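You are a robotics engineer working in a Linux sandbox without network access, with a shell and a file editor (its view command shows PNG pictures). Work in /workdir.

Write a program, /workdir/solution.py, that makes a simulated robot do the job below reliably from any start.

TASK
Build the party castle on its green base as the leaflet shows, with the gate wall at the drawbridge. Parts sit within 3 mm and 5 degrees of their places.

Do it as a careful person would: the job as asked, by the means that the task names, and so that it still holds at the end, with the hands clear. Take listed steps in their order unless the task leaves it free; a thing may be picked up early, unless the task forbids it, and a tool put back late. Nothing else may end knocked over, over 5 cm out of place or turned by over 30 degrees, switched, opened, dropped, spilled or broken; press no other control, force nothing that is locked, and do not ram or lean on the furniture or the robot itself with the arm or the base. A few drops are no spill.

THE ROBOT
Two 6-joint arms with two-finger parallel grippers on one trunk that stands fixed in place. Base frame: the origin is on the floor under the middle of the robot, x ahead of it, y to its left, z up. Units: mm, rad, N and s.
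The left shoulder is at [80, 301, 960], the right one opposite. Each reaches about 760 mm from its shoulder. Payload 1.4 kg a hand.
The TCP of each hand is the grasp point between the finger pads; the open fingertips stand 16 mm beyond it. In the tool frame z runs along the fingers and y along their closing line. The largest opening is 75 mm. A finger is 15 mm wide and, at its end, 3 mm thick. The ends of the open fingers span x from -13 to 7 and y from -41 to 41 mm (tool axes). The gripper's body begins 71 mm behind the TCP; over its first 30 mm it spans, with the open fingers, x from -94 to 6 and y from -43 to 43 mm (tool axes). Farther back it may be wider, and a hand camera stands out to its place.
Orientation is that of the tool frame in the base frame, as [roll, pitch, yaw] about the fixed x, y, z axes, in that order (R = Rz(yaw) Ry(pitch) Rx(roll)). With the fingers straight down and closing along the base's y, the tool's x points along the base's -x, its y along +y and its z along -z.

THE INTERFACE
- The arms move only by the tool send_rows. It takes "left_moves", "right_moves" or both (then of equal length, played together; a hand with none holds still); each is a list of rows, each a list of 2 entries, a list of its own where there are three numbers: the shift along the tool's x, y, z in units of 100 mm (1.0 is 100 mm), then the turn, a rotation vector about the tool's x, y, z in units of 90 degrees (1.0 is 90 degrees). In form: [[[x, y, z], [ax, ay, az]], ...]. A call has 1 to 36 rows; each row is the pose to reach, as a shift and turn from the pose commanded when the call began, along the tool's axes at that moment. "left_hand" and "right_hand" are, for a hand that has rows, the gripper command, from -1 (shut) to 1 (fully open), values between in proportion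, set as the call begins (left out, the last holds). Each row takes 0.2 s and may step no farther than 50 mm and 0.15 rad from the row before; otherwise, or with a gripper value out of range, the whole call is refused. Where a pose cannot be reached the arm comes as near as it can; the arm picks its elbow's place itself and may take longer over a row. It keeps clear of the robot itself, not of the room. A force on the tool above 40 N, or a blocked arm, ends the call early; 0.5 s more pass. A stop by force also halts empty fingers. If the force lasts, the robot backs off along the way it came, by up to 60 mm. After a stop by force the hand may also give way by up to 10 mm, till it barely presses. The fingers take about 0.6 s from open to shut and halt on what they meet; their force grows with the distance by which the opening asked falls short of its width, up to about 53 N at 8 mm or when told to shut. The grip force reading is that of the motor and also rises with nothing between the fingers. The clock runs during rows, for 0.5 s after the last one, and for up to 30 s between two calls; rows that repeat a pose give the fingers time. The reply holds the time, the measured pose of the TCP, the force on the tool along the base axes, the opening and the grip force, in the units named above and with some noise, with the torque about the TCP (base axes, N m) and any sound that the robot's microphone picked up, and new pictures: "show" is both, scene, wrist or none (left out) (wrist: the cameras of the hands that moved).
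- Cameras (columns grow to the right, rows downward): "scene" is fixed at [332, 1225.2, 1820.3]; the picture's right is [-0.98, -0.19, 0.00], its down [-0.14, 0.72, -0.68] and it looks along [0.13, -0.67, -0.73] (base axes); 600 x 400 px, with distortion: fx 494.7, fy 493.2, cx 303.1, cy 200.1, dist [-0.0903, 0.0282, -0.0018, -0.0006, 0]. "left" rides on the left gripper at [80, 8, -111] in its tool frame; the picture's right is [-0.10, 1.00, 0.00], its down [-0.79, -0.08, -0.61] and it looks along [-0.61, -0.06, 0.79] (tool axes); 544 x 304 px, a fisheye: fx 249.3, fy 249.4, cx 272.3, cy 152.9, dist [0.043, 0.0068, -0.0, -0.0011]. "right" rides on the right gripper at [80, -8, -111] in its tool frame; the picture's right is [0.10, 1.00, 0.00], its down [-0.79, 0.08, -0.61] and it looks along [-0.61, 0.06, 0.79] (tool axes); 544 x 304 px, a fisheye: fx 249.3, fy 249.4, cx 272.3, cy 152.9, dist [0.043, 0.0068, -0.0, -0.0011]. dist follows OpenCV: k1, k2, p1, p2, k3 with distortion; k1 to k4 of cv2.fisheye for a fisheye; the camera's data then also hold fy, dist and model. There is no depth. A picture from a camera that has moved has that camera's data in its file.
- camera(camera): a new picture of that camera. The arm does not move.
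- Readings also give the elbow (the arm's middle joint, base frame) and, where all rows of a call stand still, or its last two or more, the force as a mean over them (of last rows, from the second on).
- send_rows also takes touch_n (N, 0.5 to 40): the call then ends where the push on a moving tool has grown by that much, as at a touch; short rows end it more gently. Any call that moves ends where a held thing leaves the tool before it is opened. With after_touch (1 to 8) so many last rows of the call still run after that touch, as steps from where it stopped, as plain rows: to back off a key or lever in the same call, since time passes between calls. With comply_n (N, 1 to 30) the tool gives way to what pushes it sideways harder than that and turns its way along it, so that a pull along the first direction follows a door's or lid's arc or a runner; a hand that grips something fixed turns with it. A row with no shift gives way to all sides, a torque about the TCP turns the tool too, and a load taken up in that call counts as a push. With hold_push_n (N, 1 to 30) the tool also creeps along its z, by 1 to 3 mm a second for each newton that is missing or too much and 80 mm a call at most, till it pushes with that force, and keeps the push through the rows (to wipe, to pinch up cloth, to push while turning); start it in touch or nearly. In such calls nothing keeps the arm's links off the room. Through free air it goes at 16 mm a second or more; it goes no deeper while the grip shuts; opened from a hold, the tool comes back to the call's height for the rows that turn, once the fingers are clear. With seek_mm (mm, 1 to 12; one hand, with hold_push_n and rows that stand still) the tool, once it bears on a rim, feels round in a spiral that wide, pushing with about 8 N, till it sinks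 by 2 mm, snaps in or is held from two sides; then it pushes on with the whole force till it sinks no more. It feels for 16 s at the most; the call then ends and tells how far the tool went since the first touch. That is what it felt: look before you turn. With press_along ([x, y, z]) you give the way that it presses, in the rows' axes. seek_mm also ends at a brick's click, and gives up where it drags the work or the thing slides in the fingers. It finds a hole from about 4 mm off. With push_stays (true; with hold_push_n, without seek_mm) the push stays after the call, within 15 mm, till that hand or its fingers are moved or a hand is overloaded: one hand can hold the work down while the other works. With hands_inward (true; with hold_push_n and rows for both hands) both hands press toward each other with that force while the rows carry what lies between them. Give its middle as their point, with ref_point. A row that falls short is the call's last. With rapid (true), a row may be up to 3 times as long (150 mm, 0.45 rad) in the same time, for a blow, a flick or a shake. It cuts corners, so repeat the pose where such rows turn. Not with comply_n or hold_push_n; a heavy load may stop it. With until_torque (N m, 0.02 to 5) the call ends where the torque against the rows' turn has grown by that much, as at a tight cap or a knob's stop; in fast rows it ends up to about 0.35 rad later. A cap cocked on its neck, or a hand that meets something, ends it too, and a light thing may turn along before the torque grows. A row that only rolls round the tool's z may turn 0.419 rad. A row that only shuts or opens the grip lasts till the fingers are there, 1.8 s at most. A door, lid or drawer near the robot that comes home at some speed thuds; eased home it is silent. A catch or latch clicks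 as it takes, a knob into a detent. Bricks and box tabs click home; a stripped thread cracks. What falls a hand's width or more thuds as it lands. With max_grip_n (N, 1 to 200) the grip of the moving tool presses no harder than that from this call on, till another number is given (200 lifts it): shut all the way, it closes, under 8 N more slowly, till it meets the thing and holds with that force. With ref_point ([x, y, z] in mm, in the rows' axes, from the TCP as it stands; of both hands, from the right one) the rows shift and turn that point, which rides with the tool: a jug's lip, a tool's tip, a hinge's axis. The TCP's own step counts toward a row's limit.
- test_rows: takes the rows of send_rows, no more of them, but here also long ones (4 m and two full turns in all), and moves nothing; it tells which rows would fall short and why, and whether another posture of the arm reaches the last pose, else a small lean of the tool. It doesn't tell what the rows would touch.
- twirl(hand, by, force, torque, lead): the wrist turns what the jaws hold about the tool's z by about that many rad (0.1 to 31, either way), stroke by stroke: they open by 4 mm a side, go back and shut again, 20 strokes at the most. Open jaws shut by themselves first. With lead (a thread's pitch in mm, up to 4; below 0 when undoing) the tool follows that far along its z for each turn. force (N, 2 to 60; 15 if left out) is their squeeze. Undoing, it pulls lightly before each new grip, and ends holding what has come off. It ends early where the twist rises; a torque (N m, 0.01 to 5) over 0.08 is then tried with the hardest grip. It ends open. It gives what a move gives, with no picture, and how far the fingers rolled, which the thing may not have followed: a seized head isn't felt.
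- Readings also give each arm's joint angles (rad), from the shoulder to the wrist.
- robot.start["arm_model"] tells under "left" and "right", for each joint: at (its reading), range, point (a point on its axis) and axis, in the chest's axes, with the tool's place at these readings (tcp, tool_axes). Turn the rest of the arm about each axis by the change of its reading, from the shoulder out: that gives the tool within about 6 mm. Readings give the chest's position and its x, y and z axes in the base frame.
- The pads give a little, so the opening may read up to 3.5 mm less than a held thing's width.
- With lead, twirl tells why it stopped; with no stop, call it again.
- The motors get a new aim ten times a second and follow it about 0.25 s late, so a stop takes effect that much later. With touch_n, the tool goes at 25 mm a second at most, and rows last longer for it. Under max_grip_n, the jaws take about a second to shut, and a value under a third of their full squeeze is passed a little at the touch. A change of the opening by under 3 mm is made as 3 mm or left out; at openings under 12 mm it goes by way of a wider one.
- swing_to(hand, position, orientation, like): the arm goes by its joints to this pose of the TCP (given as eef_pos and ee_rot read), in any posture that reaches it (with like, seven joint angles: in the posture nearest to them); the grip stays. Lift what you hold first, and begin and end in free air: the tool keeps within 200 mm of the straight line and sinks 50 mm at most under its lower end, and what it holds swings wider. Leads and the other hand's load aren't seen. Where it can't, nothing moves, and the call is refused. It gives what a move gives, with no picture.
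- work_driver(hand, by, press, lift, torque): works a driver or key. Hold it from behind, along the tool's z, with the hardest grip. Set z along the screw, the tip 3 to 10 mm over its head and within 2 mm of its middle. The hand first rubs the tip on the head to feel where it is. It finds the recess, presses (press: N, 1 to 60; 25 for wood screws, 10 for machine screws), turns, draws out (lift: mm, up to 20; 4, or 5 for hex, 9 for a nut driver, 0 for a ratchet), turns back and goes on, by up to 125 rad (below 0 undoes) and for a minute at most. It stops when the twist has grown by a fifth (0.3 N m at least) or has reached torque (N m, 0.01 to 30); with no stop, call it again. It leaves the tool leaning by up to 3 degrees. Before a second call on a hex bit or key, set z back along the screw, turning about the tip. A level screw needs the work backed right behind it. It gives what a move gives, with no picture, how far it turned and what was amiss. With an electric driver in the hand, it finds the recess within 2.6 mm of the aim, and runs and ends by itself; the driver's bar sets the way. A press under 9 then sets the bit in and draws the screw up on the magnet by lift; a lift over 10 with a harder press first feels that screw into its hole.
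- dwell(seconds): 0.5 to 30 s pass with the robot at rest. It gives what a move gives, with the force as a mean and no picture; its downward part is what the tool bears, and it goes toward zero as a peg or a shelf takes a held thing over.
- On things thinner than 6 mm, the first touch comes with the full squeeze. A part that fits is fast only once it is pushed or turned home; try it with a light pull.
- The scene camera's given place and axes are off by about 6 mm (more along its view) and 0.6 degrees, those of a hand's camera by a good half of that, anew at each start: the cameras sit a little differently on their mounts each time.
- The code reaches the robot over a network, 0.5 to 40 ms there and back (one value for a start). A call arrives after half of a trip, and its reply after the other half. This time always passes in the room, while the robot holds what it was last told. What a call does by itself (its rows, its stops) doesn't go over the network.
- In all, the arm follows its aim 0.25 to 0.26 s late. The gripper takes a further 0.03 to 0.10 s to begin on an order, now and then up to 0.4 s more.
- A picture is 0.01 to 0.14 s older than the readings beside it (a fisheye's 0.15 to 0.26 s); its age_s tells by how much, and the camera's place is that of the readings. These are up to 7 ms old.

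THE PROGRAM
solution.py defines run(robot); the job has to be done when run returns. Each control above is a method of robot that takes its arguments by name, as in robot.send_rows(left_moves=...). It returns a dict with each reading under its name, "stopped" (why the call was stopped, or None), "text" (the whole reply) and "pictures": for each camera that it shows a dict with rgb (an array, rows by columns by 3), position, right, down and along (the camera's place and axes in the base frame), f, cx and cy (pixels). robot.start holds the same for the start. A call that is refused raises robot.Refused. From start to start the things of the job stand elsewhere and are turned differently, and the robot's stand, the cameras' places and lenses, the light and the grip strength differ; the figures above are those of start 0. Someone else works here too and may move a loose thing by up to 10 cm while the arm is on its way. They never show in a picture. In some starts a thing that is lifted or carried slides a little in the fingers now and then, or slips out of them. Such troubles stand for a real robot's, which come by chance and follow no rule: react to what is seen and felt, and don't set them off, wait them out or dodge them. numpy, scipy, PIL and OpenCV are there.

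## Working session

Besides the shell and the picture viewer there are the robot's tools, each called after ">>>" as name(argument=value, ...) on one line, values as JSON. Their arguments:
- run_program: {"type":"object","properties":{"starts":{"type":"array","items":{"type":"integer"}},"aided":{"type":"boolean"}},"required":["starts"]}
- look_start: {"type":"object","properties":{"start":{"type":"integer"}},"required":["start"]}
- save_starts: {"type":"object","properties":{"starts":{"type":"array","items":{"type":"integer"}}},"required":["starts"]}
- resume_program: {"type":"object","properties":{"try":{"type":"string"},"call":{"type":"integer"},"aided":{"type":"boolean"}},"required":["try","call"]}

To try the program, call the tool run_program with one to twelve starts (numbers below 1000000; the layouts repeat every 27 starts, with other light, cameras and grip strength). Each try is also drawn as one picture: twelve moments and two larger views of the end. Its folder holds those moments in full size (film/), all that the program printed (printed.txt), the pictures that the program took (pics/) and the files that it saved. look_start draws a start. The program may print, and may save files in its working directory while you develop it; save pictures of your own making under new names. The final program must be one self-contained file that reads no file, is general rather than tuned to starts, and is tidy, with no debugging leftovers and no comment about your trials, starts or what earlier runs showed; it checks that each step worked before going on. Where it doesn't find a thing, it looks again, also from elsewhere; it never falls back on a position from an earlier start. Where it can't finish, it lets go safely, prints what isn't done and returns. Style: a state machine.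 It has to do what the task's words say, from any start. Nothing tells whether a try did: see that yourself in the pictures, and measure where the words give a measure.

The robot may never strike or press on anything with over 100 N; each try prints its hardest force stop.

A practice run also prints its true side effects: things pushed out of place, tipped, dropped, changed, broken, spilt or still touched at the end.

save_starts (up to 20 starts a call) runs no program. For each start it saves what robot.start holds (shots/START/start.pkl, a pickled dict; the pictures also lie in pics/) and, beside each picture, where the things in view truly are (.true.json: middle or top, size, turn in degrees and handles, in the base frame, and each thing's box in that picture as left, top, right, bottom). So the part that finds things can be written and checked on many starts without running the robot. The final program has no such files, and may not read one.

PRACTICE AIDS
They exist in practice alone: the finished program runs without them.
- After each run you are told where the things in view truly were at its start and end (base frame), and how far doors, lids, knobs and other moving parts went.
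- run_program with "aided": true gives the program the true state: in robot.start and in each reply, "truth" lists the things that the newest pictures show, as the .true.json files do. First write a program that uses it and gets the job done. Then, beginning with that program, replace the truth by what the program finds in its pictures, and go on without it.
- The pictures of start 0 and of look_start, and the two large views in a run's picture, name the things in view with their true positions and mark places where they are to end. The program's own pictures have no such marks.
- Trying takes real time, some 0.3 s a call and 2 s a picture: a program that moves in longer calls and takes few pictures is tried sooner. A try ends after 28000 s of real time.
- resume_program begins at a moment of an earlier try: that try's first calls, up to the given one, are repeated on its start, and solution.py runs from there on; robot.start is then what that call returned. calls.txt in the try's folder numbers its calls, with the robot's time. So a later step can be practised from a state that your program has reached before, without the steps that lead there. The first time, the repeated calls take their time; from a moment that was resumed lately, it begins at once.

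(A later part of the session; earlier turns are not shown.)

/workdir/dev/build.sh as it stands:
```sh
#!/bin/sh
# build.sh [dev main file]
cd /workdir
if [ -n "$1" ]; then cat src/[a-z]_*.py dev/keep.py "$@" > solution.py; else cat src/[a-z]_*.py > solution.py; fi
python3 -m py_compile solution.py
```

```bash
cd /workdir && cat src/j_planning.py src/f_space.py
```

```text
# ---------------------------------------------------------------- grasps and plans

SNUG = 3.5  # the least clearance of a hand at a grasp unless there is no other way, in mm
BACK_OFF, LIFT, HOVER = 55.0, 34.0, 14.0
FLAG_DEPTH = 21.0

# A way to hold a part: the tool's pose and the point between the pads in the part's frame, the part's width there,
# how much wider the fingers are to open, and how little it is liked.
Grasp = collections.namedtuple("Grasp", "tool pinch width spare cost")


def grasp(pinch, pad, axes, width, spare, cost):
    return Grasp(frame(pinch, axes) @ frame(np.negative(pad)), np.array(pinch, float), width, spare, cost)


def tower_grasps():
    return [grasp((0, 0, height), (-5, 0, 2), tool_axes(0.0, tilt * DEG), 2 * TOWER_HALF, 26,
                  ((tilt - 20) / 40) ** 2 + abs(72 - height) / 25)
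            for height in (84, 72, 56, 42) for tilt in np.arange(-120, 121, 7.5)]


def wall_grasps(height):
    faces = [grasp((x, 0, height - depth), (-3, 0, 7), tool_axes(0.0, tilt * DEG), WALL_THICK, 26,
                   ((tilt - 20) / 40) ** 2 + abs(x) / 25 + (26 - depth) / 16)
             for depth in (13, 26) for x in (-42, -28, -14, 0, 14, 28, 42) for tilt in np.arange(-60, 91, 7.5)]
    flat = rotation(X * math.pi / 2)
    edges = [grasp((x, 0, height / 2), (6 * np.sign(tilt), 0, 14.5), flat @ tool_axes(0.0, tilt * DEG), height, 13, 8)
             for x in (-30, 30) for tilt in (-30, -15, 0, 15, 30, 45)]
    return faces + edges * (height < FULL_OPENING - 8)


def roof_grasps():
    return [grasp((0, 0, 2.5 + 6 * (abs(math.cos(tilt)) + abs(math.sin(tilt)))), (0, 0, 10), tool_axes(0.0, tilt),
                  2 * ROOF_RADIUS, 21, ((tilt / DEG - 15) / 40) ** 2) for tilt in np.arange(-150, 151, 7.5) * DEG]


def flag_grasps():
    return [grasp((2, 0, 50), (-2, 0, 7), tool_axes(heading, tilt * DEG), 2 * POLE_RADIUS, 24, ((tilt - 20) / 40) ** 2)
            for heading in (0.0, math.pi) for tilt in np.arange(-45, 91, 7.5)]


def skews(axis, most, step, price):
    """Turns by which the fingers may stand askew to a part, which then turns into line as they shut; with their costs."""
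    return [(rotation(axis * sign * angle * DEG), price * (angle / most) ** 1.5 + 0.5, angle * DEG)
            for angle in np.arange(step, most + 1, step) for sign in (-1, 1)]


class Handling:
    """How a kind of part may be gripped and put down, and how exactly it has to be brought to its place."""

    def __init__(self, grasps, symmetry, askew, force, play, levers, rests, regrasp, makeshifts=()):
        """`levers` tell how many mm of the play a rad of lean and a rad of turn use up. `rests` are the leans and turns
        in which it may be set down, and `regrasp` is the cost of that. `makeshifts` are the ways to let it go before
        it is home, each as its lean, its turn, how far it still has to slide, and the cost of that."""
        self.grasps, self.force, self.play, self.rests, self.regrasp = grasps, force, play, rests, regrasp
        self.weights = np.array([1, 1, 1, levers[0], levers[0], levers[1]])
        self.tools = np.array([each.tool for each in grasps])
        self.pinches = np.array([each.pinch for each in grasps])
        self.costs = np.array([each.cost for each in grasps])
        self.openings = np.array([each.width + each.spare for each in grasps])
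        self.releases = np.minimum(self.openings, [each.width + 18 for each in grasps])
        self.symmetries = np.array([turn(Z, k * 2 * math.pi / symmetry) for k in range(symmetry)])
        self.skews = [(np.eye(3), 0.0, 0.0), *askew]
        self.makeshifts = [(0, 0, 0, 0.0), *makeshifts]


WALL_MAKESHIFTS = [(0, 0, short, short / 5) for short in (8, 16, 24, 32)] + [
    (sign * lean, 0, short, 5 + 1.5 * lean) for lean, short in ((3, 40), (6, 62), (9, 72)) for sign in (-1, 1)]
FLAG_MAKESHIFTS = [(sign * lean, 0, 0, 1 + lean / 2) for lean in (3, 6) for sign in (-1, 1)] + [
    (0, sign * angle, 0, 6 + angle / 8) for angle in (20, 40, 60) for sign in (-1, 1)]
TOWER_SKEWS = skews(Z, 24, 12, 3) + skews(X, 30, 10, 4)
TOWER_SKEWS += [(first @ second, 4 + cost + more, max(angle, other)) for first, cost, angle in skews(Z, 24, 12, 3)
                for second, more, other in skews(X, 30, 15, 4)]
UPRIGHT = [(0, yaw) for yaw in range(0, 360, 45)]
ROOF_HANDLING = Handling(roof_grasps(), 24, [], 25, 0.8, (15, 0), UPRIGHT[:1], 12)
HANDLING = {
    "tower": Handling(tower_grasps(), 4, TOWER_SKEWS, 30, 0.55, (14, 22),
                      [(0, yaw) for yaw in (0, 30, 60)] + [(90, yaw) for yaw in range(0, 360, 30)], 12),
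    "wall": Handling(wall_grasps(WALL_HEIGHT), 2, skews(X, 28, 4, 14), 25, 0.7, (28, 53), UPRIGHT[:4], 60, WALL_MAKESHIFTS),
    "gate": Handling(wall_grasps(GATE_HEIGHT), 2, skews(X, 28, 4, 14), 25, 0.7, (28, 53), UPRIGHT[:4], 60, WALL_MAKESHIFTS),
    "blue roof": ROOF_HANDLING, "purple roof": ROOF_HANDLING,
    "flag": Handling(flag_grasps(), 1, skews(Z, 56, 8, 5), 20, 0.6, (12, 7), UPRIGHT, np.inf, FLAG_MAKESHIFTS),
}


class Slot:
    """A place in the castle: the part's pose in the base's frame, how far above that it enters its socket,
    grooves or hole, and the places whose parts hold it."""

    def __init__(self, name, kind, pose, depth, supports=()):
        self.name, self.kind, self.pose, self.depth, self.supports = name, kind, pose, depth, supports


CORNERS = ("front left", "front right", "back right", "back left")
TOWER_TOP = TOWER_HEIGHT - SOCKET_DEPTH
TOWERS = [Slot(f"{name} tower", "tower", standing(x, y, -SOCKET_DEPTH), SOCKET_DEPTH) for name, (x, y) in zip(CORNERS, SOCKETS)]
WALLS = [Slot(name, kind, standing(*np.add(SOCKETS[i - 1], SOCKETS[i]) / 2, 0, (i + 1) % 2 * math.pi / 2), TOWER_TOP,
              (TOWERS[i - 1], TOWERS[i]))
         for i, (name, kind) in enumerate([("left wall", "wall"), ("gate", "gate"), ("right wall", "wall"), ("back wall", "wall")])]
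ROOFS = [Slot(f"{name} roof", f"{colour} roof", shifted(tower.pose, Z * TOWER_HEIGHT), PEG_HEIGHT, (tower,))
         for name, tower, colour in zip(CORNERS, TOWERS, ("purple", "blue", "purple", "blue"))]
FLAGS = [Slot(f"{name} flag", "flag", shifted(roof.pose, Z * (ROOF_HEIGHT - FLAG_DEPTH)), FLAG_DEPTH, (roof,))
         for name, roof in zip(CORNERS, ROOFS)]
STEPS = [TOWERS, [WALLS[0], *WALLS[2:]], [WALLS[1]], ROOFS, FLAGS]

# A way to let go of a part: its pose then, the heights above that to come down through, and the cost.
Way = collections.namedtuple("Way", "pose rises cost")


def slot_ways(base, slot):
    for lean, twist, short, cost in HANDLING[slot.kind].makeshifts:
        mouth = base.pose @ slot.pose @ standing(0, 0, slot.depth, twist * DEG)
        top = slot.depth - short + HOVER
        yield Way(mouth @ turn(X, lean * DEG) @ frame(Z * (short - slot.depth)),
                  np.linspace(top, 0, math.ceil(top / 30), endpoint=False), cost)


def backed_off(tools, distance):
    """Tool poses drawn away from a part, half upward and half back along the fingers."""
    poses = np.array(tools)
    poses[..., :3, 3] += distance * unit(Z - poses[..., :3, 2])
    return poses


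def ease(arm, bodies, tools, opening, rises, daring=False):
    """The cost of coming to each tool pose, of leaving it, and of rising from it by the given heights; inf if it can't.
    With `daring`, the last margins are given up."""
    costs, index = np.full(len(tools), np.inf), np.arange(len(tools))
    moves = [lambda poses: poses, lambda poses: backed_off(poses, BACK_OFF), lambda poses: backed_off(poses, 20)]
    moves += [functools.partial(shifted, shift=Z * rise) for rise in rises]
    postures, slack = [], np.full(len(tools), 1.0)
    for move in moves:
        joints = np.full((len(tools), 6), np.nan)
        joints[index] = arm.calibration.backward(move(tools[index]))
        slack[index] = np.minimum(slack[index], arm.calibration.leeway(joints[index]))
        index = index[slack[index] > (-0.05 if daring else -0.02)]
        postures.append(joints)
    space, room = Space(arm, bodies + arm.other.bodies(arm.other.parked), opening), np.full(len(tools), 12.0)
    for joints in postures:
        if len(index):
            room[index] = np.minimum(room[index], space.clearance(joints[index], 12.0))
            index = index[room[index] >= (-2.0 if daring else 1.0)]
    costs[index] = (4 * ((12 - room) / 8.5) ** 2 + 10 * np.maximum(0, SNUG - room)
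                    + 3 * np.maximum(0, 1 - slack / 0.3) ** 2 + 800 * np.maximum(0, -slack))[index]
    return costs


class Options:
    """For each arm and each grasp of a part, the cheapest way found to have the hand there."""

    def __init__(self, handling):
        self.handling = handling
        self.costs = np.full((2, len(handling.grasps)), np.inf)
        self.details = {}

    def offer(self, arms, bodies, pose, tools, openings, rises, cost, skew=0.0):
        """Tries tool poses, given in the part's frame, and keeps those that are cheaper than what is known."""
        poses = pose @ self.handling.symmetries
        for (side, arm), opening in itertools.product(enumerate(arms), np.unique(openings)):
            grasps = np.flatnonzero((openings == opening) & (self.costs[side] > cost))
            if len(grasps):
                tried = (poses[:, None] @ tools[grasps]).reshape(-1, 4, 4)
                costs = cost + ease(arm, bodies, tried, opening, rises).reshape(len(poses), -1)
                for index, best, least in zip(grasps, costs.argmin(0), costs.min(0)):
                    if least < self.costs[side, index]:
                        self.costs[side, index] = least
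                        self.details[side, index] = Take(arm, self.handling.grasps[index], poses[best], tools[index],
                                                         opening, max(rises), skew)


# How a part is taken: `pose` is the one of its equivalent poses that `tool` is given in.
Take = collections.namedtuple("Take", "arm grasp pose tool opening lift skew")


def pick_options(arms, bodies, part, lift):
    """The ways to take a part where it is."""
    handling = HANDLING[part.kind]
    options = Options(handling)
    for twist, cost, angle in handling.skews:
        tools = handling.tools.copy()
        tools[:, :3, :3] = twist @ tools[:, :3, :3]
        tools[:, :3, 3] = handling.pinches + (tools[:, :3, 3] - handling.pinches) @ twist.T
        openings = np.minimum(handling.openings + 6 * round(9 * math.sin(angle)), FULL_OPENING)
        options.offer(arms, bodies + [part], part.pose, tools, openings, [lift], cost, angle)
    return options


def put_options(arms, bodies, kind, ways):
    """The ways to let go of a part; where it then rests freely, they are also ways to take it up again."""
    handling = HANDLING[kind]
    options = Options(handling)
    for way in ways:
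        options.offer(arms, bodies, way.pose, handling.tools, handling.releases, way.rises, way.cost)
    return options


def cheapest(first, second):
    """The cost of the best grasp that suits both, and how it is taken."""
    total = first.costs + second.costs + 2 * first.handling.costs
    return total.min(), first.details.get(np.unravel_index(total.argmin(), total.shape))


def best_way(arm, bodies, ways):
    """The best way to let go of what an arm holds, with the one of the equivalent poses that suits it; or None."""
    handling, ways = HANDLING[arm.load.kind], list(ways)
    poses = np.array([way.pose for way in ways])[:, None] @ handling.symmetries
    costs = np.array([way.cost + ease(arm, bodies, own @ inverse(arm.hold), arm.release, way.rises, daring=True)
                      for way, own in zip(ways, poses)])
    way, symmetry = np.unravel_index(costs.argmin(), costs.shape)
    return ways[way]._replace(pose=poses[way, symmetry]) if np.isfinite(costs.min()) else None


FLAG_SKIN = np.vstack([solid.skin(1.5)[0] for solid in SHAPES["flag"].solids])


def flag_offsets(tools, pose, twist):
    """How far each point of a flag lies from the middle of the fingers, toward the one that would turn it back by `twist`,
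    for each tool pose; NaN for points that the pads would pass by."""
    x, y, z = np.moveaxis((apply(pose, FLAG_SKIN) - tools[:, None, :3, 3]) @ tools[:, :3, :3], -1, 0)
    sides = np.sign(twist * tools[:, :3, 1] @ pose[:3, 1])
    return np.where((z < 16) & (x < 6) & (x > -6 - 0.88 * (16 - z)), sides[:, None] * y, np.nan)


def touching(tool, pose, twist):
    """The opening at which a finger meets a flag."""
    return 2 * np.fmax.reduce(flag_offsets(tool[None], pose, twist)[0])


def way_to_turn(arms, bodies, flag, twist):
    """The best place for a hand to turn a flag back by `twist` with one finger, while the other stays clear; or None."""
    goal = flag.pose @ turn(Z, -twist)
    tools = np.array([goal @ frame((radius, 0, FLAG_HEIGHT - PENNANT_HEIGHT / 2), tool_axes(heading * DEG, tilt * DEG)) @ frame(-Z * 7)
                      for radius in (20, 26) for tilt in range(-45, 91, 15) for skew in range(-60, 61, 10)
                      for heading in (skew, skew + 180)])
    offsets = flag_offsets(tools, goal, twist)
    front, back = np.fmax.reduce(offsets, 1), np.fmin.reduce(offsets, 1)
    levers = np.where(offsets > front[:, None] - 1.5, FLAG_SKIN[:, 0], np.inf).min(1)
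    squareness = tools[:, :3, 1] @ goal[:3, 1]
    tools[:, :3, 3] += (np.sign(twist * squareness) * ((front + back) / 2 - 8))[:, None] * tools[:, :3, 1]
    start = np.fmax.reduce(flag_offsets(tools, flag.pose, twist), 1)
    usable = (levers > 10) & (start < FULL_OPENING / 2 - 5)
    tools, costs = tools[usable], (80 / levers + 3 / squareness ** 2 + 2 * tools[:, 2, 2])[usable]
    costs = np.array([costs + ease(arm, bodies + [flag], tools, FULL_OPENING, []) + ease(arm, bodies, tools, 18, []) for arm in arms])
    if not np.isfinite(costs).any():
        return None
    side, best = np.unravel_index(costs.argmin(), costs.shape)
    return Take(arms[side], None, goal, inverse(goal) @ tools[best], FULL_OPENING, 0.0, 0.0)


def ranked_jobs(now, later):
    """Pairs of a slot and a part, best first, from their costs at present and once the other slots are filled."""
    slots, parts = (list(dict.fromkeys(pair[k] for pair in now)) for k in (0, 1))

    def total(pair):
        others = [slot for slot in slots if slot is not pair[0]]
        spare = [part for part in parts if part is not pair[1]] + [None] * (len(slots) - len(parts))
        return 1.05 * now[pair] + min(sum(later.get(other, 1000) for other in zip(others, order))
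                                      for order in itertools.permutations(spare))

    return sorted(now, key=total)


def rough_cost(pick, put):
    """The cost of taking a part to a slot, with a guess at that of setting it down on the way if it has to be."""
    return min(cheapest(pick, put)[0], 2.5 * min(pick.handling.regrasp, 100) + min(pick.costs.min(), 40) + min(put.costs.min(), 40))


def squared(hold, grasp):
    """A part's pose in the tool frame once the fingers have turned it into line and pushed it to their middle."""
    pinch, normal = apply(hold, grasp.pinch), hold[:3, :3] @ grasp.tool[:3, 1]
    twist = unit(cross(normal, Y)) * math.acos(min(1.0, normal[1]))
    return frame(pinch * [1, 0, 1], rotation(twist) @ hold[:3, :3]) @ frame(-grasp.pinch)


def nearest_like(pose, kind, other):
    """Of the poses in which a part looks the same, the one nearest to another."""
    return min(pose @ HANDLING[kind].symmetries, key=lambda each: norm(difference(each, other)[3:]))


# ---------------------------------------------------------------- free space

ROOMY = 22.0  # the clearance that free moves keep, in mm
CRUISE = 865.0  # long moves stay above this height if they can, clear of things that have been moved unseen
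LIMB_RADII = (40, 46, 42, 42)
TOUCH = 3.0  # fingertips may come so much nearer to the table and the boards than to other things
TABLE_TOP = Body(frame((0, 0, TABLE - TOUCH)), Shape([box((-500, 1500), (-1500, 1500), (-100, 0))]))
TRUNK = [Body(np.eye(4), Shape([box((-200, 172), (-436, 436), (700, 864)), box((-200, 40), (-170, 170), (700, 1250))]))] + [
    Body(frame(hub(sign)), Shape([turned([(52, -120), (52, 45)], 12)])) for sign in SIDES.values()]


def clustered(balls, size=32):
    """Splits balls (x, y, z, radius) into equally long groups of near neighbours."""
    if len(balls) <= size:
        return [balls[np.arange(size) % len(balls)]]
    order = np.argsort(balls[:, np.ptp(balls[:, :3], axis=0).argmax()], kind="stable")
    half = size * math.ceil(len(balls) / size / 2)
    return clustered(balls[order[:half]], size) + clustered(balls[order[half:]], size)


def skin_balls(solids, spacing, radius):
    points = np.vstack([solid.skin(spacing)[0] for solid in solids])
    return np.column_stack([points, np.full(len(points), radius)])


@functools.lru_cache(maxsize=None)
def hand_balls(sign, opening):
    """The hand as groups of balls: fine at the fingertips, coarser and with more to spare farther back."""
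    solids = hand_shape(opening).solids
    pieces = [(solids[i:i + 1], spacing, radius) for finger in (0, 4)
              for i, spacing, radius in ((finger, 4.5, 0), (finger + 1, 7, 2), (finger + 2, 11, 4), (finger + 3, 13, 5))]
    pieces += [(solids[8:], 15, 6), (wrist_shape(sign).solids[:1], 24, 9), (wrist_shape(sign).solids[1:], 14, 5)]
    return np.array([group for piece in pieces for group in clustered(skin_balls(*piece))])


@functools.lru_cache(maxsize=None)
def part_balls(shape):
    return np.array(clustered(skin_balls([Solid(shape.corners)], 9, 0)))


class Space:
    """Tells how far a hand, what it holds and its arm are from a set of bodies."""

    def __init__(self, arm, bodies, opening, load=None):
        """`load` is the held part as a body in the tool frame."""
        self.arm, self.bodies = arm, bodies
        self.balls = hand_balls(arm.sign, 3 * math.ceil(min(opening, FULL_OPENING) / 3))
        if load:
            held = part_balls(load.shape).copy()
            held[..., :3] = apply(load.pose, held[..., :3])
            self.balls = np.vstack([self.balls, held])
        self.centres = (self.balls[..., :3].min(1) + self.balls[..., :3].max(1)) / 2
        self.radii = (norm(self.balls[..., :3] - self.centres[:, None]) + self.balls[..., 3]).max(1)

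    def hand_clearance(self, tools, bodies, most):
        """The least distance of the hand from some bodies for each of some tool poses, up to `most`."""
        least = np.full(len(tools), most, float)
        centres = self.centres @ tools[:, :3, :3].transpose(0, 2, 1) + tools[:, None, :3, 3]
        low, high = centres.min(1) - self.radii.max() - most, centres.max(1) + self.radii.max() + most
        for body in bodies:
            corners = body.corners
            near = np.flatnonzero((low < corners.max(0)).all(1) & (high > corners.min(0)).all(1) & (least > -10))
            if not len(near):
                continue
            rough = body.distance(centres[near].reshape(-1, 3)).reshape(len(near), -1) - self.radii
            poses, groups = np.nonzero(rough < least[near, None])
            if len(poses):
                poses, balls = near[poses], self.balls[groups]
                points = balls[..., :3] @ tools[poses, :3, :3].transpose(0, 2, 1) + tools[poses, None, :3, 3]
                np.minimum.at(least, poses, (body.distance(points.reshape(-1, 3)).reshape(len(poses), -1) - balls[..., 3]).min(1))
        return least

    def clearance(self, postures, most=ROOMY):
        """The same for postures, with the forearm too; the hand keeps off the robot's own body as the readings have it."""
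        postures = np.asarray(postures)
        calibration = self.arm.calibration
        tools, places = links(self.arm.sign, postures - calibration.offsets)
        least = np.minimum(self.hand_clearance(calibration.forward(postures), self.bodies, most), self.hand_clearance(tools, TRUNK, most))
        shoulder, elbow, pitch, roll, motor = np.moveaxis(places, 1, 0)
        beads = np.stack([elbow + (pitch - elbow) * share for share in np.linspace(0, 1, 8)] + [(pitch + roll) / 2, motor], 1)
        low, high = beads.min((0, 1)) - LIMB_RADII[1] - most, beads.max((0, 1)) + LIMB_RADII[1] + most
        for body in self.bodies:
            corners = body.corners
            if (low < corners.max(0)).all() and (high > corners.min(0)).all():
                distances = body.distance(beads.reshape(-1, 3)).reshape(len(beads), -1)
                least = np.minimum(least, distances.min(1) - LIMB_RADII[1])
        centres = self.centres @ tools[:, :3, :3].transpose(0, 2, 1) + (tools[:, :3, 3] - shoulder)[:, None]
        upper = (elbow - shoulder)[:, None]
        shares = np.clip((centres * upper).sum(2) / UPPER_ARM ** 2, 0, 1)
        return np.minimum(least, (norm(centres - shares[..., None] * upper) - self.radii).min(1) - LIMB_RADII[0] - 5)


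def travel(sign, postures):
    """How far the hand has gone at each posture of a path, in mm, with turns counted by the hand's far end."""
    tools = forward(sign, postures)
    cosines = ((tools[1:, :3, :3] * tools[:-1, :3, :3]).sum((1, 2)) - 1) / 2
    steps = np.maximum(norm(np.diff(tools[:, :3, 3], axis=0)), 330 * np.arccos(np.clip(cosines, -1, 1)))
    return np.concatenate([[0], np.cumsum(steps + 1e-9)])


def filled(sign, postures, spacing):
    """A path through the postures in even steps of the joints."""
    path = [postures[0]]
    for start, end in itertools.pairwise(postures):
        count = math.ceil(travel(sign, np.linspace(start, end, 5))[-1] / spacing)
        path += list(np.linspace(start, end, count + 1)[1:])


def stride(postures, start):
    """A rough measure of the way from `start` to each posture, in mm."""
    return norm((postures - start) * [450, 450, 350, 280, 250, 250])


def route(space, start, goal, chance):
    """A path between two postures and its clearances, or None; it may begin and end close to things."""
    sign, calibration = space.arm.sign, space.arm.calibration
    first, last = space.clearance([start, goal])

    def raised(posture, height):
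        return np.maximum(posture - np.array([0, 1.0, 0.25, -0.6, 0, 0]) * height / 450, LOWEST + 0.02)

    def drawn_in(posture):
        return np.concatenate([posture[:1], space.arm.parked[1:4], posture[4:]])

    ends = calibration.forward(np.array([start, goal]))
    lowest = (space.centres @ ends[:, 2, :3].T + ends[:, 2, 3] - space.radii[:, None]).min(0)
    wanted = np.maximum(CRUISE - lowest, 0) * (norm(ends[0, :2, 3] - ends[1, :2, 3]) > 120)
    heights = sorted(itertools.product((0, 45, 100, 170), repeat=2), key=lambda pair: abs(pair - 1.15 * wanted).sum())
    detours = [[raised(start, up), raised(goal, down)] for up, down in heights]
    detours += [[raised(start, up), drawn_in(start), drawn_in(goal), raised(goal, up)] for up in (60, 150)]
    detours += [[via + chance.normal(0, 0.05 + k / 600, 6) for via in detours[chance.integers(1, len(detours))]]
                for k in range(250)]
    for vias in detours:
        if calibration.leeway(np.array(vias)).min() < min(0, *calibration.leeway(np.array([start, goal]))):
            continue
        path = filled(sign, [start, *vias, goal], 14)
        gone = travel(sign, path)
        needed = np.minimum(ROOMY, np.minimum(first + 0.12 * gone, last + 0.12 * (gone[-1] - gone))) - 1.5
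        if (space.clearance(path[2::5]) >= needed[2::5]).all() if len(path) > 2 else True:
            clearances = space.clearance(path, 2 * ROOMY)
            if (clearances >= needed).all():
                return path, clearances
    return None


def lookouts(arm, target, nearest, farthest, chance, count=4000):
    """Random postures that have a point in clear view above the fingers, and the camera's place in each."""
    mount = arm.calibration.mount
    bearing = math.atan2(*(target - hub(arm.sign))[1::-1])
    axes = tool_axes(bearing + chance.uniform(-2, 2, count), chance.uniform(-45, 65, count) * DEG)
    axes = axes @ turns(0, chance.uniform(-0.5, 0.5, count))
    spots = unit(np.column_stack([chance.uniform(-0.55, 0.55, count), chance.uniform(-0.45, -0.1, count), np.ones(count)]))
    eyes = target - (axes @ mount[:3, :3] @ spots[..., None])[..., 0] * chance.uniform(nearest, farthest, (count, 1))
    tools = np.tile(np.eye(4), (count, 1, 1))
    tools[:, :3, :3], tools[:, :3, 3] = axes, eyes - axes @ mount[:3, 3]
    postures = arm.calibration.backward(tools)
    kept = (arm.calibration.leeway(postures) > 0.08) & (eyes[:, 2] > target[2])
    return postures[kept], eyes[kept]
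```

```bash
cd /workdir && cp -r src old/src_031 && dev/build.sh && wc -l solution.py && cat src/d_arm.py src/g_driver.py
```

```text
2458 solution.py


# ---------------------------------------------------------------- the arms' build

SIDES = {"left": 1, "right": -1}
SHOULDER_OUT, UPPER_ARM, FOREARM, ELBOW_BEND, WRIST_DROP = 20.0, 264.0, math.hypot(245, 60), math.atan2(60, 245), 74.0
WRIST_TO_TCP, MOTOR_OUT = np.array([44.0, 0.0, 166.3]), 68.0
LOWEST = np.array([-2.583, -1.536, 0.035, -1.536, 0.035, -2.059])
HIGHEST = np.array([3.019, 2.059, 3.054, 1.536, 3.107, 2.059])
DOWN = np.diag([-1.0, 1.0, -1.0])
FULL_OPENING = 75.0


def turns(axis, angles):
    """Rotation matrices about a base axis (0, 1 or 2), one for each angle."""
    i, j = (axis + 1) % 3, (axis + 2) % 3
    matrices = np.zeros(np.shape(angles) + (3, 3))
    matrices[..., axis, axis] = 1
    matrices[..., i, i] = matrices[..., j, j] = np.cos(angles)
    matrices[..., j, i] = np.sin(angles)
    matrices[..., i, j] = -np.sin(angles)
    return matrices


def tool_axes(heading, tilt):
    """Fingers leaning out from straight down by `tilt`, toward `heading`."""
    return turns(2, heading) @ turns(1, -np.asarray(tilt)) @ DOWN


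def hub(sign):
    return np.array([60.0, 300.0 * sign, 960.0])


def links(sign, joints):
    """The tool's pose and the places of shoulder, elbow, wrist pitch, wrist roll and its motor, for one or many postures."""
    q = np.moveaxis(np.asarray(joints, float), -1, 0)
    swing = turns(2, -sign * q[0])
    pitched = swing @ turns(1, q[1] + q[2] + q[3] - math.pi)
    shoulder = hub(sign) + SHOULDER_OUT * swing[..., 0]
    elbow = shoulder + UPPER_ARM * (swing @ turns(1, q[1]))[..., 2]
    pitch = elbow + FOREARM * (swing @ turns(1, q[1] + q[2] - ELBOW_BEND))[..., 2]
    roll = pitch - WRIST_DROP * pitched[..., 2]
    tool = np.zeros(q.shape[1:] + (4, 4))
    tool[..., :3, :3] = pitched @ turns(0, sign * (q[4] - math.pi / 2)) @ turns(2, sign * q[5]) @ DOWN
    tool[..., :3, 3] = roll + tool[..., :3, :3] @ WRIST_TO_TCP
    tool[..., 3, 3] = 1
    return tool, np.stack([shoulder, elbow, pitch, roll, roll + MOTOR_OUT * pitched[..., 0]], -2)


def forward(sign, joints):
    return links(sign, joints)[0]


def backward(sign, tool):
    """The joint angles for one or many tool poses; NaN where the arm is too short."""
    axes = tool[..., :3, :3]
    roll = tool[..., :3, 3] - axes @ WRIST_TO_TCP - hub(sign)
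    swing = np.arctan2(roll[..., 1], roll[..., 0])
    local = turns(2, -swing) @ axes @ DOWN
    pitch = np.arctan2(local[..., 0, 2], local[..., 2, 2])
    out = np.hypot(roll[..., 0], roll[..., 1]) - SHOULDER_OUT + WRIST_DROP * np.sin(pitch)
    up = roll[..., 2] + WRIST_DROP * np.cos(pitch)
    cosine = (out * out + up * up - UPPER_ARM ** 2 - FOREARM ** 2) / (2 * UPPER_ARM * FOREARM)
    bend = np.where(abs(cosine) < 1, np.arccos(np.clip(cosine, -1, 1)), np.nan)
    shoulder = np.arctan2(out, up) - np.arctan2(FOREARM * np.sin(bend), UPPER_ARM + FOREARM * np.cos(bend))
    elbow = bend + ELBOW_BEND
    return np.stack([-sign * swing, shoulder, elbow, pitch + math.pi - shoulder - elbow,
                     sign * np.arcsin(np.clip(-local[..., 1, 2], -1, 1)) + math.pi / 2,
                     sign * np.arctan2(local[..., 1, 0], local[..., 1, 1])], -1)


def leeway(joints):
    """How far postures are from joint limits, a straight elbow and a locked wrist, in rad; negative if out of reach."""
    lowest = LOWEST + [0, 0, ELBOW_BEND + 0.15, 0, 0.2, 0]
    highest = HIGHEST - [0, 0, 0, 0, 0.2, 0]
    return np.nan_to_num(np.minimum(joints - lowest, highest - joints).min(-1), nan=-1.0)


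def weight_torques(sign, joints):
    """Roughly the torque that the arm's own weight puts on each joint, in N m."""
    tool, places = links(sign, joints)
    shoulder, elbow, pitch, roll, _ = np.moveaxis(places, -2, 0)
    fingers, level = tool[..., :3, 2], turns(2, -sign * np.asarray(joints)[..., 0])[..., 1]
    masses = [(1.2, (shoulder + elbow) / 2), (0.8, (elbow + pitch) / 2), (0.45, (pitch + roll) / 2),
              (1.1, roll + 58 * fingers)]
    hinges = [(shoulder, level), (elbow, level), (pitch, level), (roll, sign * cross(level, unit(pitch - roll)))]
    torques = [sum(-9.81e-3 * mass * cross(axis, middle - place)[..., 2] for mass, middle in masses[i:])
               for i, (place, axis) in enumerate(hinges)]
    return np.stack([0 * torques[0], *torques, 0 * torques[0]], -1)


def finger_solids(sign, opening):
    """One finger, from sections at its depths: (z, far edge's x, pad's recess, thickness)."""
    sections = [(16, -5.8, -0.2, 2.75), (-11.2, -29.7, 0.93, 7.5), (-30, -46.3, 1.7, 15.25), (-51, -65, 2.5, 23.9),
                (-72, -94, 2.5, 24.5)]
    rings = [[(x, sign * (opening / 2 + y), z) for x, y in ((6.15, recess), (6.15, thick), (far, recess), (far, recess + 1))]
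             for z, far, recess, thick in sections]
    heel = [(x, sign * (opening / 2 + y), z) for x in (6.15, -48) for y in (2.5, 24) for z in (-54, -72)]
    return [Solid(rings[0] + rings[1], "black"), Solid(rings[1] + rings[2], "black"),
            Solid(rings[2] + rings[3]), Solid(rings[3] + rings[4] + heel)]


@functools.lru_cache(maxsize=None)
def hand_shape(opening):
    """The gripper in its tool frame, open by so many (whole) mm."""
    rails = box((-94, 6), (-43, 43), (-101, -73))
    rack = box((-10, 6), (-41, 41), (-76, -62))
    return Shape([*finger_solids(1, opening), *finger_solids(-1, opening), rails, rack], spacing=2.0)


@functools.lru_cache(maxsize=None)
def wrist_shape(sign):
    """What lies behind the gripper, in its tool frame: the motor housing, and the camera on its stick."""
    housing = Solid(np.add(circle(32, -101, 8) + circle(32, -196, 8), (-44, 0, 0)))
    camera = box((67, 93), (8 * sign - 13, 8 * sign + 13), (-128, -100))
    return Shape([housing, camera, box((-10, 70), (8 * sign - 7, 8 * sign + 7), (-130, -103))])


@functools.lru_cache(maxsize=None)
def limb_shape(length, radius):
    return Shape([turned([(radius / 2, -radius), (radius, -radius / 3), (radius, length + radius / 3),
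                          (radius / 2, length + radius)], 8)])


def limb(start, end, radius):
    """A body round the line between two joints."""
    way = unit(end - start)
    return Body(frame(start, rotation(unit(cross(Z, way) + 1e-9 * X) * math.acos(way[2]))), limb_shape(round(norm(end - start)), radius))


# ---------------------------------------------------------------- driving an arm

DRAG = np.array([7.5, 21.0, 15.0, 13.0, 11.5, 11.5]) * 1e-3  # how far a moving joint trails its aim
DROOP = np.array([0.0, 3.0, 4.0, 0.0, 0.0, 0.0]) * 1e-3  # how far it hangs beyond its aim in the mean
SWING = np.array([9.5, 0.0, 17.0, -17.0, 17.0, 15.0]) * 1e-3  # the size of the swings that shake a joint loose
SCATTER = np.array([1.8, 0.0, 3.5, 2.0, 1.3, 1.4]) * 1e-3  # how far from its aim a shaken joint comes to rest
SHOULDER, WIND = np.eye(6)[1], 0.026  # the joint that lowers the hand, and the lead with which it just moves
ROW_LIMIT, ROW_SHIFT, ROW_TURN = 36, 48.0, 0.14


class Trouble(Exception):
    """A step did not work, and things may no longer be where they were."""


class Arm:
    """One arm with its gripper and camera. Postures are true joint angles unless they are named `read` or `aim`."""

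    def __init__(self, robot, side):
        self.robot, self.side, self.sign = robot, side, SIDES[side]
        self.note(robot.start)
        self.aim = self.read
        self.picture = robot.start["pictures"][side]
        self.given_mount = inverse(forward(self.sign, self.read)) @ camera_pose(self.picture)
        self.calibration = Calibration(self.sign, self.given_mount)
        self.parked = backward(self.sign, frame((250, 390 * self.sign, 1020), tool_axes(0.4 * self.sign, 0.1)))
        self.other = None  # the other arm
        self.load = None  # the part in the fingers
        self.hold = self.first_hold = None  # its pose in the tool frame, now and when it was taken
        self.release = None  # the opening at which to let it go

    def note(self, reply):
        axes = Rotation.from_euler("xyz", reply[self.side + "_ee_rot"]).as_matrix()
        self.read = backward(self.sign, frame(reply[self.side + "_eef_pos"], axes))
        self.opening = min(max(reply[self.side + "_grip_width"], 0.0), FULL_OPENING)
        self.force = np.array(reply[self.side + "_contact_force"])

    @property
    def strain(self):
        return np.clip(self.aim - self.read, -2.5 * DRAG, 2.5 * DRAG)

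    @property
    def joints(self):
        return self.calibration.true_joints(self.read, self.strain)

    @property
    def tool(self):
        return self.calibration.forward(self.joints)

    def bodies(self, joints=None, opening=None):
        """The arm as it stands, or as it would in another posture, for what it obstructs and hides."""
        joints = self.joints if joints is None else joints
        tool = self.calibration.forward(joints)
        places = apply(self.calibration.root, links(self.sign, joints)[1])
        return [Body(tool, hand_shape(round(self.opening if opening is None else opening))), Body(tool, wrist_shape(self.sign)),
                *(limb(start, end, radius) for start, end, radius in zip(places, places[1:], LIMB_RADII))]

    def synchronise(self):
        """Makes the pose that the robot is commanded to known, by commanding the one it stands at."""
        tool = forward(self.sign, self.read)
        self.aim = self.read
        self.note(self.robot.swing_to(hand=self.side, position=tool[:3, 3].tolist(),
                                      orientation=Rotation.from_matrix(tool[:3, :3]).as_euler("xyz").tolist()))

    def send(self, aims, opening=None, **options):
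        """Plays motor aims as rows, filling in more where a step is too long."""
        rows, last = [], self.aim
        for aim in aims:
            step = difference(forward(self.sign, aim), forward(self.sign, last))
            count = math.ceil(max(1.0, 1.04 * norm(step[:3]) / ROW_SHIFT, 1.04 * norm(step[3:]) / ROW_TURN))
            rows += [last + (aim - last) * (k + 1) / count for k in range(count)]
            last = aim
        if opening is not None:
            options[self.side + "_hand"] = float(np.clip(2 * opening / FULL_OPENING - 1, -1, 1))
        for first in range(0, len(rows), ROW_LIMIT):
            batch = np.array(rows[first:first + ROW_LIMIT])
            steps = inverse(forward(self.sign, self.aim)) @ forward(self.sign, batch)
            moves = [[(step[:3, 3] / 100).tolist(), (rotvec(step[:3, :3]) / (math.pi / 2)).tolist()] for step in steps]
            reply = self.robot.send_rows(**{self.side + "_moves": moves}, **options)
            self.note(reply)
            self.aim = self.read if reply["stopped"] else batch[-1]
            if self.load:
                self.load.pose = self.tool @ self.hold
            if reply["stopped"]:
                raise Trouble(reply["stopped"])
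            if "out of reach" in reply["text"]:
                self.synchronise()
                raise Trouble(next(line for line in reply["text"].splitlines() if "out of reach" in line))

    def aim_for(self, joints, way=0.0):
        """The motor aims that bring the joints to these angles when they come moving in this way (-1 to 1 each)."""
        return joints - self.calibration.bias(joints) - DROOP + DRAG * way

    def follow(self, path, pace, **options):
        """Goes along a path at `pace` mm a row (one value, or one for each posture), leading each joint by its drag."""
        gone = travel(self.sign, path)
        pace = np.minimum(pace, 12 + 0.9 * np.minimum(gone, gone[-1] - gone))
        times = np.concatenate([[0], np.cumsum(np.diff(gone) * 2 / (pace[1:] + pace[:-1]))])
        moments = np.linspace(0, times[-1], math.ceil(times[-1]) + 1)
        rows = np.stack([np.interp(moments, times, angles) for angles in path.T], -1)
        ways = np.clip(np.diff(rows, axis=0) / 6e-4, -1, 1)
        aims = list(self.aim_for(rows[1:], ways))
        self.send(aims + aims[-1:] * 2 + [self.aim_for(rows[-1], 0.6 * ways[-1])], **options)

    def line(self, tool, pace, **options):
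        """Takes the tool straight to a pose."""
        start = self.tool
        step = difference(tool, start)
        path = self.calibration.backward(np.array([nudge(start, step * share) for share in np.linspace(0, 1, 9)]))
        if self.calibration.leeway(path).min() < -0.1:
            raise Trouble("a straight move is out of reach")
        self.follow(path, pace, **options)

    def trim(self, tool):
        """Edges the joints that are off toward a pose nearby."""
        goal = self.calibration.backward(tool)
        for _ in range(6):
            miss = np.nan_to_num(goal - self.joints)
            off, way = abs(miss) > [0.0022, 0.002, 0.0025, 0.004, 0.005, 0.01], np.sign(miss)
            if not off.any():
                break
            lead = np.maximum(way * (self.aim + DROOP - self.read), 0.6 * DRAG) + np.maximum(0.8 * abs(miss), 0.003)
            self.send([np.where(off, self.read - DROOP + way * lead, self.aim)] * 2)

    def shake_to(self, joints):
        """Comes to a posture from above, with the other joints swinging ever less about it, so that they end unstrained."""
        centre = self.aim_for(joints)
        leads = [-0.03 - WIND] * 3 + list(np.linspace(WIND - 0.03, WIND, 7))
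        self.send([centre + SWING * size * (-1) ** (k + 1) + SHOULDER * lead
                   for k, (size, lead) in enumerate(zip(np.linspace(2.4, 0.5, 10), leads))]
                  + [centre + SHOULDER * WIND, centre + SHOULDER * WIND / 2])

    def shake(self, centre, chosen):
        """Shakes only the chosen joints to new aims; friction holds the others."""
        centre = np.where(chosen, centre, self.aim)
        self.send([centre + SWING * chosen * size * (-1) ** (k + 1) for k, size in enumerate(np.linspace(1.9, 0.6, 16))]
                  + [centre] * 2)

    def dip(self, angle):
        """Lowers the hand by the shoulder alone, and presses a little if it doesn't get there."""
        goal, start = self.read[1] + angle, self.aim + SHOULDER * (self.read - DROOP - self.aim)
        self.send([start + SHOULDER * (WIND + angle * share) for share in (0.25, 0.5, 0.75, 1, 1)])
        for _ in range(3):
            if goal - self.read[1] > 0.0025:
                self.send([self.aim + SHOULDER * min(goal - self.read[1], 0.008)] * 2)

    def slopes(self):
        """How the held part's pose changes with each joint's angle."""
        poses = self.calibration.forward(self.joints + 1e-4 * np.vstack([np.zeros(6), np.eye(6)])) @ self.hold
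        return np.array([difference(pose, poses[0]) for pose in poses[1:]]).T * 1e4

    def dipped(self, height):
        """The angle of the dip that brings the held part to a height, and the part's pose then."""
        angle, rate, back = 0.0, self.slopes()[2, 1], inverse(self.tool) @ self.load.pose
        for _ in range(4):
            pose = self.calibration.forward(self.joints + SHOULDER * angle) @ back
            angle += (height - pose[2, 3]) / rate
        return angle, pose

    def grip(self, opening, rows=4, **options):
        self.send([self.aim] * rows, opening, **options)

    def gripper(self):
        """The hand as its own camera has it."""
        return Body(inverse(self.calibration.mount), hand_shape(round(self.opening)))

    def camera(self, joints):
        return Camera(self.picture, self.calibration.forward(joints) @ self.calibration.mount, self.gripper(), TRUNK)

    def look(self):
        self.picture = self.robot.camera(camera=self.side)["pictures"][self.side]
        view = View(self.picture, self.calibration.camera(self.read, self.strain), self.gripper(), TRUNK + self.other.bodies())
        view.arm, view.read, view.strain = self, self.read, self.strain
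        return view


def finest_step(slopes, miss, play):
    """Which of the light joints to shake, and by how much, so that the least is left of a miss when the shoulder has dipped.
    Each joint that is shaken adds its scatter. None if they can't make up for the miss."""
    plans = []
    for swing, pitch, roll, twist in list(itertools.product((False, True), repeat=4))[1:]:
        chosen = np.array([swing, False, False, pitch, roll, twist])
        used = slopes * (chosen + SHOULDER)
        step = np.linalg.solve(used.T @ used + 4 * np.eye(6), -used.T @ miss)
        left = used @ step + miss
        plans.append((left @ left + ((used * SCATTER) ** 2).sum(), abs(left).max(), chosen, step * chosen))
    usable = [plan for plan in plans if plan[1] < 0.75 * play and abs(plan[3]).max() < 0.04]
    return min(usable, key=lambda plan: plan[0])[2:] if usable else (None, None)
```

>>> run_program(starts=[110,113])

```text
start 110: the program ran to its end; ended at 2548 s after 1865 calls; force stops 0; side effects: none; picture: runs/032_start110/film.png
truly, at the start (base frame, mm): castle base middle [379.0, 66.0, 739.0], turned -167.0 degrees; castle tower middle [398.0, 470.0, 794.0], turned 98.0 degrees; castle wall middle [412.0, -201.0, 770.0], turned -87.0 degrees; tower roof middle [260.0, 456.0, 766.0], turned 92.0 degrees; castle flag middle [287.0, 263.0, 769.0], turned -90.0 degrees; castle tower middle [447.0, 370.0, 794.0], turned -128.0 degrees; castle wall middle [288.0, -208.0, 770.0], turned -87.0 degrees; tower roof middle [224.0, -200.0, 763.0], turned 97.0 degrees; castle flag middle [349.0, 263.0, 769.0], turned -90.0 degrees; castle tower middle [568.0, 514.0, 785.0], turned 75.0 degrees; castle wall middle [474.0, -198.0, 770.0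], turned -87.0 degrees; tower roof middle [329.0, -354.0, 766.0], turned 102.0 degrees; castle flag middle [411.0, 263.0, 769.0], turned -90.0 degrees; castle tower middle [326.0, 553.0, 785.0], turned -63.0 degrees; gate wall middle [350.0, -205.0, 778.0], turned -87.0 degrees; tower roof middle [226.0, 262.0, 763.0], turned -55.0 degrees
truly, at the end (base frame, mm): castle base middle [379.0, 66.0, 739.0], turned -167.0 degrees; castle tower middle [327.0, -23.0, 795.0], turned 13.0 degrees; castle wall middle [312.0, 45.0, 779.0], turned -77.0 degrees; tower roof middle [463.0, 9.0, 867.0], turned 64.0 degrees; castle flag middle [415.0, 142.0, 904.0], turned -166.0 degrees; castle tower middle [433.0, 145.0, 795.0], turned 103.0 degrees; castle wall middle [448.0, 77.0, 779.0], turned -77.0 degrees; tower roof middle [432.0, 145.0, 867.0], turned 165.0 degrees; castle flag middle [310.0, -26.0, 904.0], turned -167.0 degrees; castle tower middle [296.0, 113.0, 795.0], turned 12.0 degrees; castle wall middle [395.0, -7.0, 779.0], turned -167.0 degrees; tower roof middle [327.0, -22.0, 867.0], turned 36.0 degrees; castle flag middle [447.0, 5.0, 904.0], turned -167.0 degrees; castle tower middle [464.0, 9.0, 795.0], turned -167.0 degrees; gate wall middle [363.0, 130.0, 787.0], turned -167.0 degrees; tower roof middle [296.0, 114.0, 867.0], turned 152.0 degrees
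grasp: stopped in row 6 (left hand): the held thing left the tool; the commanded pose is now the measured one
grasp: it found no way there; nothing moved
line_up: the front left flag doesn't go in
line_up: the front left flag doesn't go in
line_up: the front left flag doesn't go in
line_up: the front left flag doesn't go in
line_up: the front left flag doesn't go in
line_up: the front left flag doesn't go in
line_up: the front left flag doesn't go in
The castle is built.

start 113: the program ran to its end; ended at 1500 s after 988 calls; force stops 1, the hardest at 40 N; side effects: none; picture: runs/032_start113/film.png
truly, at the start (base frame, mm): castle base middle [500.0, 50.0, 739.0], turned -90.0 degrees; castle tower middle [597.0, 359.0, 794.0], turned 127.0 degrees; castle wall middle [501.0, -186.0, 770.0], turned -78.0 degrees; tower roof middle [377.0, 525.0, 761.0], turned -91.0 degrees; castle flag middle [387.0, 263.0, 769.0], turned -90.0 degrees; castle tower middle [443.0, 357.0, 794.0], turned 7.0 degrees; castle wall middle [380.0, -212.0, 770.0], turned -78.0 degrees; tower roof middle [336.0, -333.0, 762.0], turned -35.0 degrees; castle flag middle [449.0, 263.0, 769.0], turned -90.0 degrees; castle tower middle [662.0, 504.0, 785.0], turned -7.0 degrees; castle wall middle [562.0, -172.0, 770.0], turned -78.0 degrees; tower roof middle [486.0, -365.0, 766.0], turned -103.0 degrees; castle flag middle [511.0, 263.0, 769.0], turned -90.0 degrees; castle tower middle [533.0, 598.0, 785.0], turned 107.0 degrees; gate wall middle [441.0, -199.0, 778.0], turned -78.0 degrees; tower roof middle [343.0, 198.0, 757.0], turned -172.0 degrees
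truly, at the end (base frame, mm): castle base middle [500.0, 50.0, 739.0], turned -90.0 degrees; castle tower middle [575.0, 120.0, 795.0], turned 90.0 degrees; castle wall middle [504.0, 119.0, 779.0], turned -180.0 degrees; tower roof middle [434.0, -20.0, 867.0], turned 154.0 degrees; castle flag middle [576.0, -36.0, 904.0], turned -89.0 degrees; castle tower middle [435.0, 120.0, 795.0], turned 0.0 degrees; castle wall middle [575.0, 50.0, 779.0], turned -90.0 degrees; tower roof middle [434.0, 120.0, 867.0], turned -41.0 degrees; castle flag middle [434.0, -37.0, 904.0], turned -90.0 degrees; castle tower middle [575.0, -20.0, 795.0], turned 1.0 degrees; castle wall middle [505.0, -20.0, 779.0], turned -180.0 degrees; tower roof middle [576.0, -19.0, 867.0], turned -19.0 degrees; castle flag middle [434.0, 103.0, 904.0], turned -89.0 degrees; castle tower middle [435.0, -20.0, 795.0], turned 89.0 degrees; gate wall middle [435.0, 50.0, 787.0], turned -90.0 degrees; tower roof middle [575.0, 119.0, 867.0], turned 163.0 degrees
grasp: the fingers stop at 48.6 mm on the purple roof
grasp: stopped in row 2 (right hand): the force on the tool passed its limit at 40 N (the readings are from after the stop); the commanded pose is now the measured one
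The castle is built.
```

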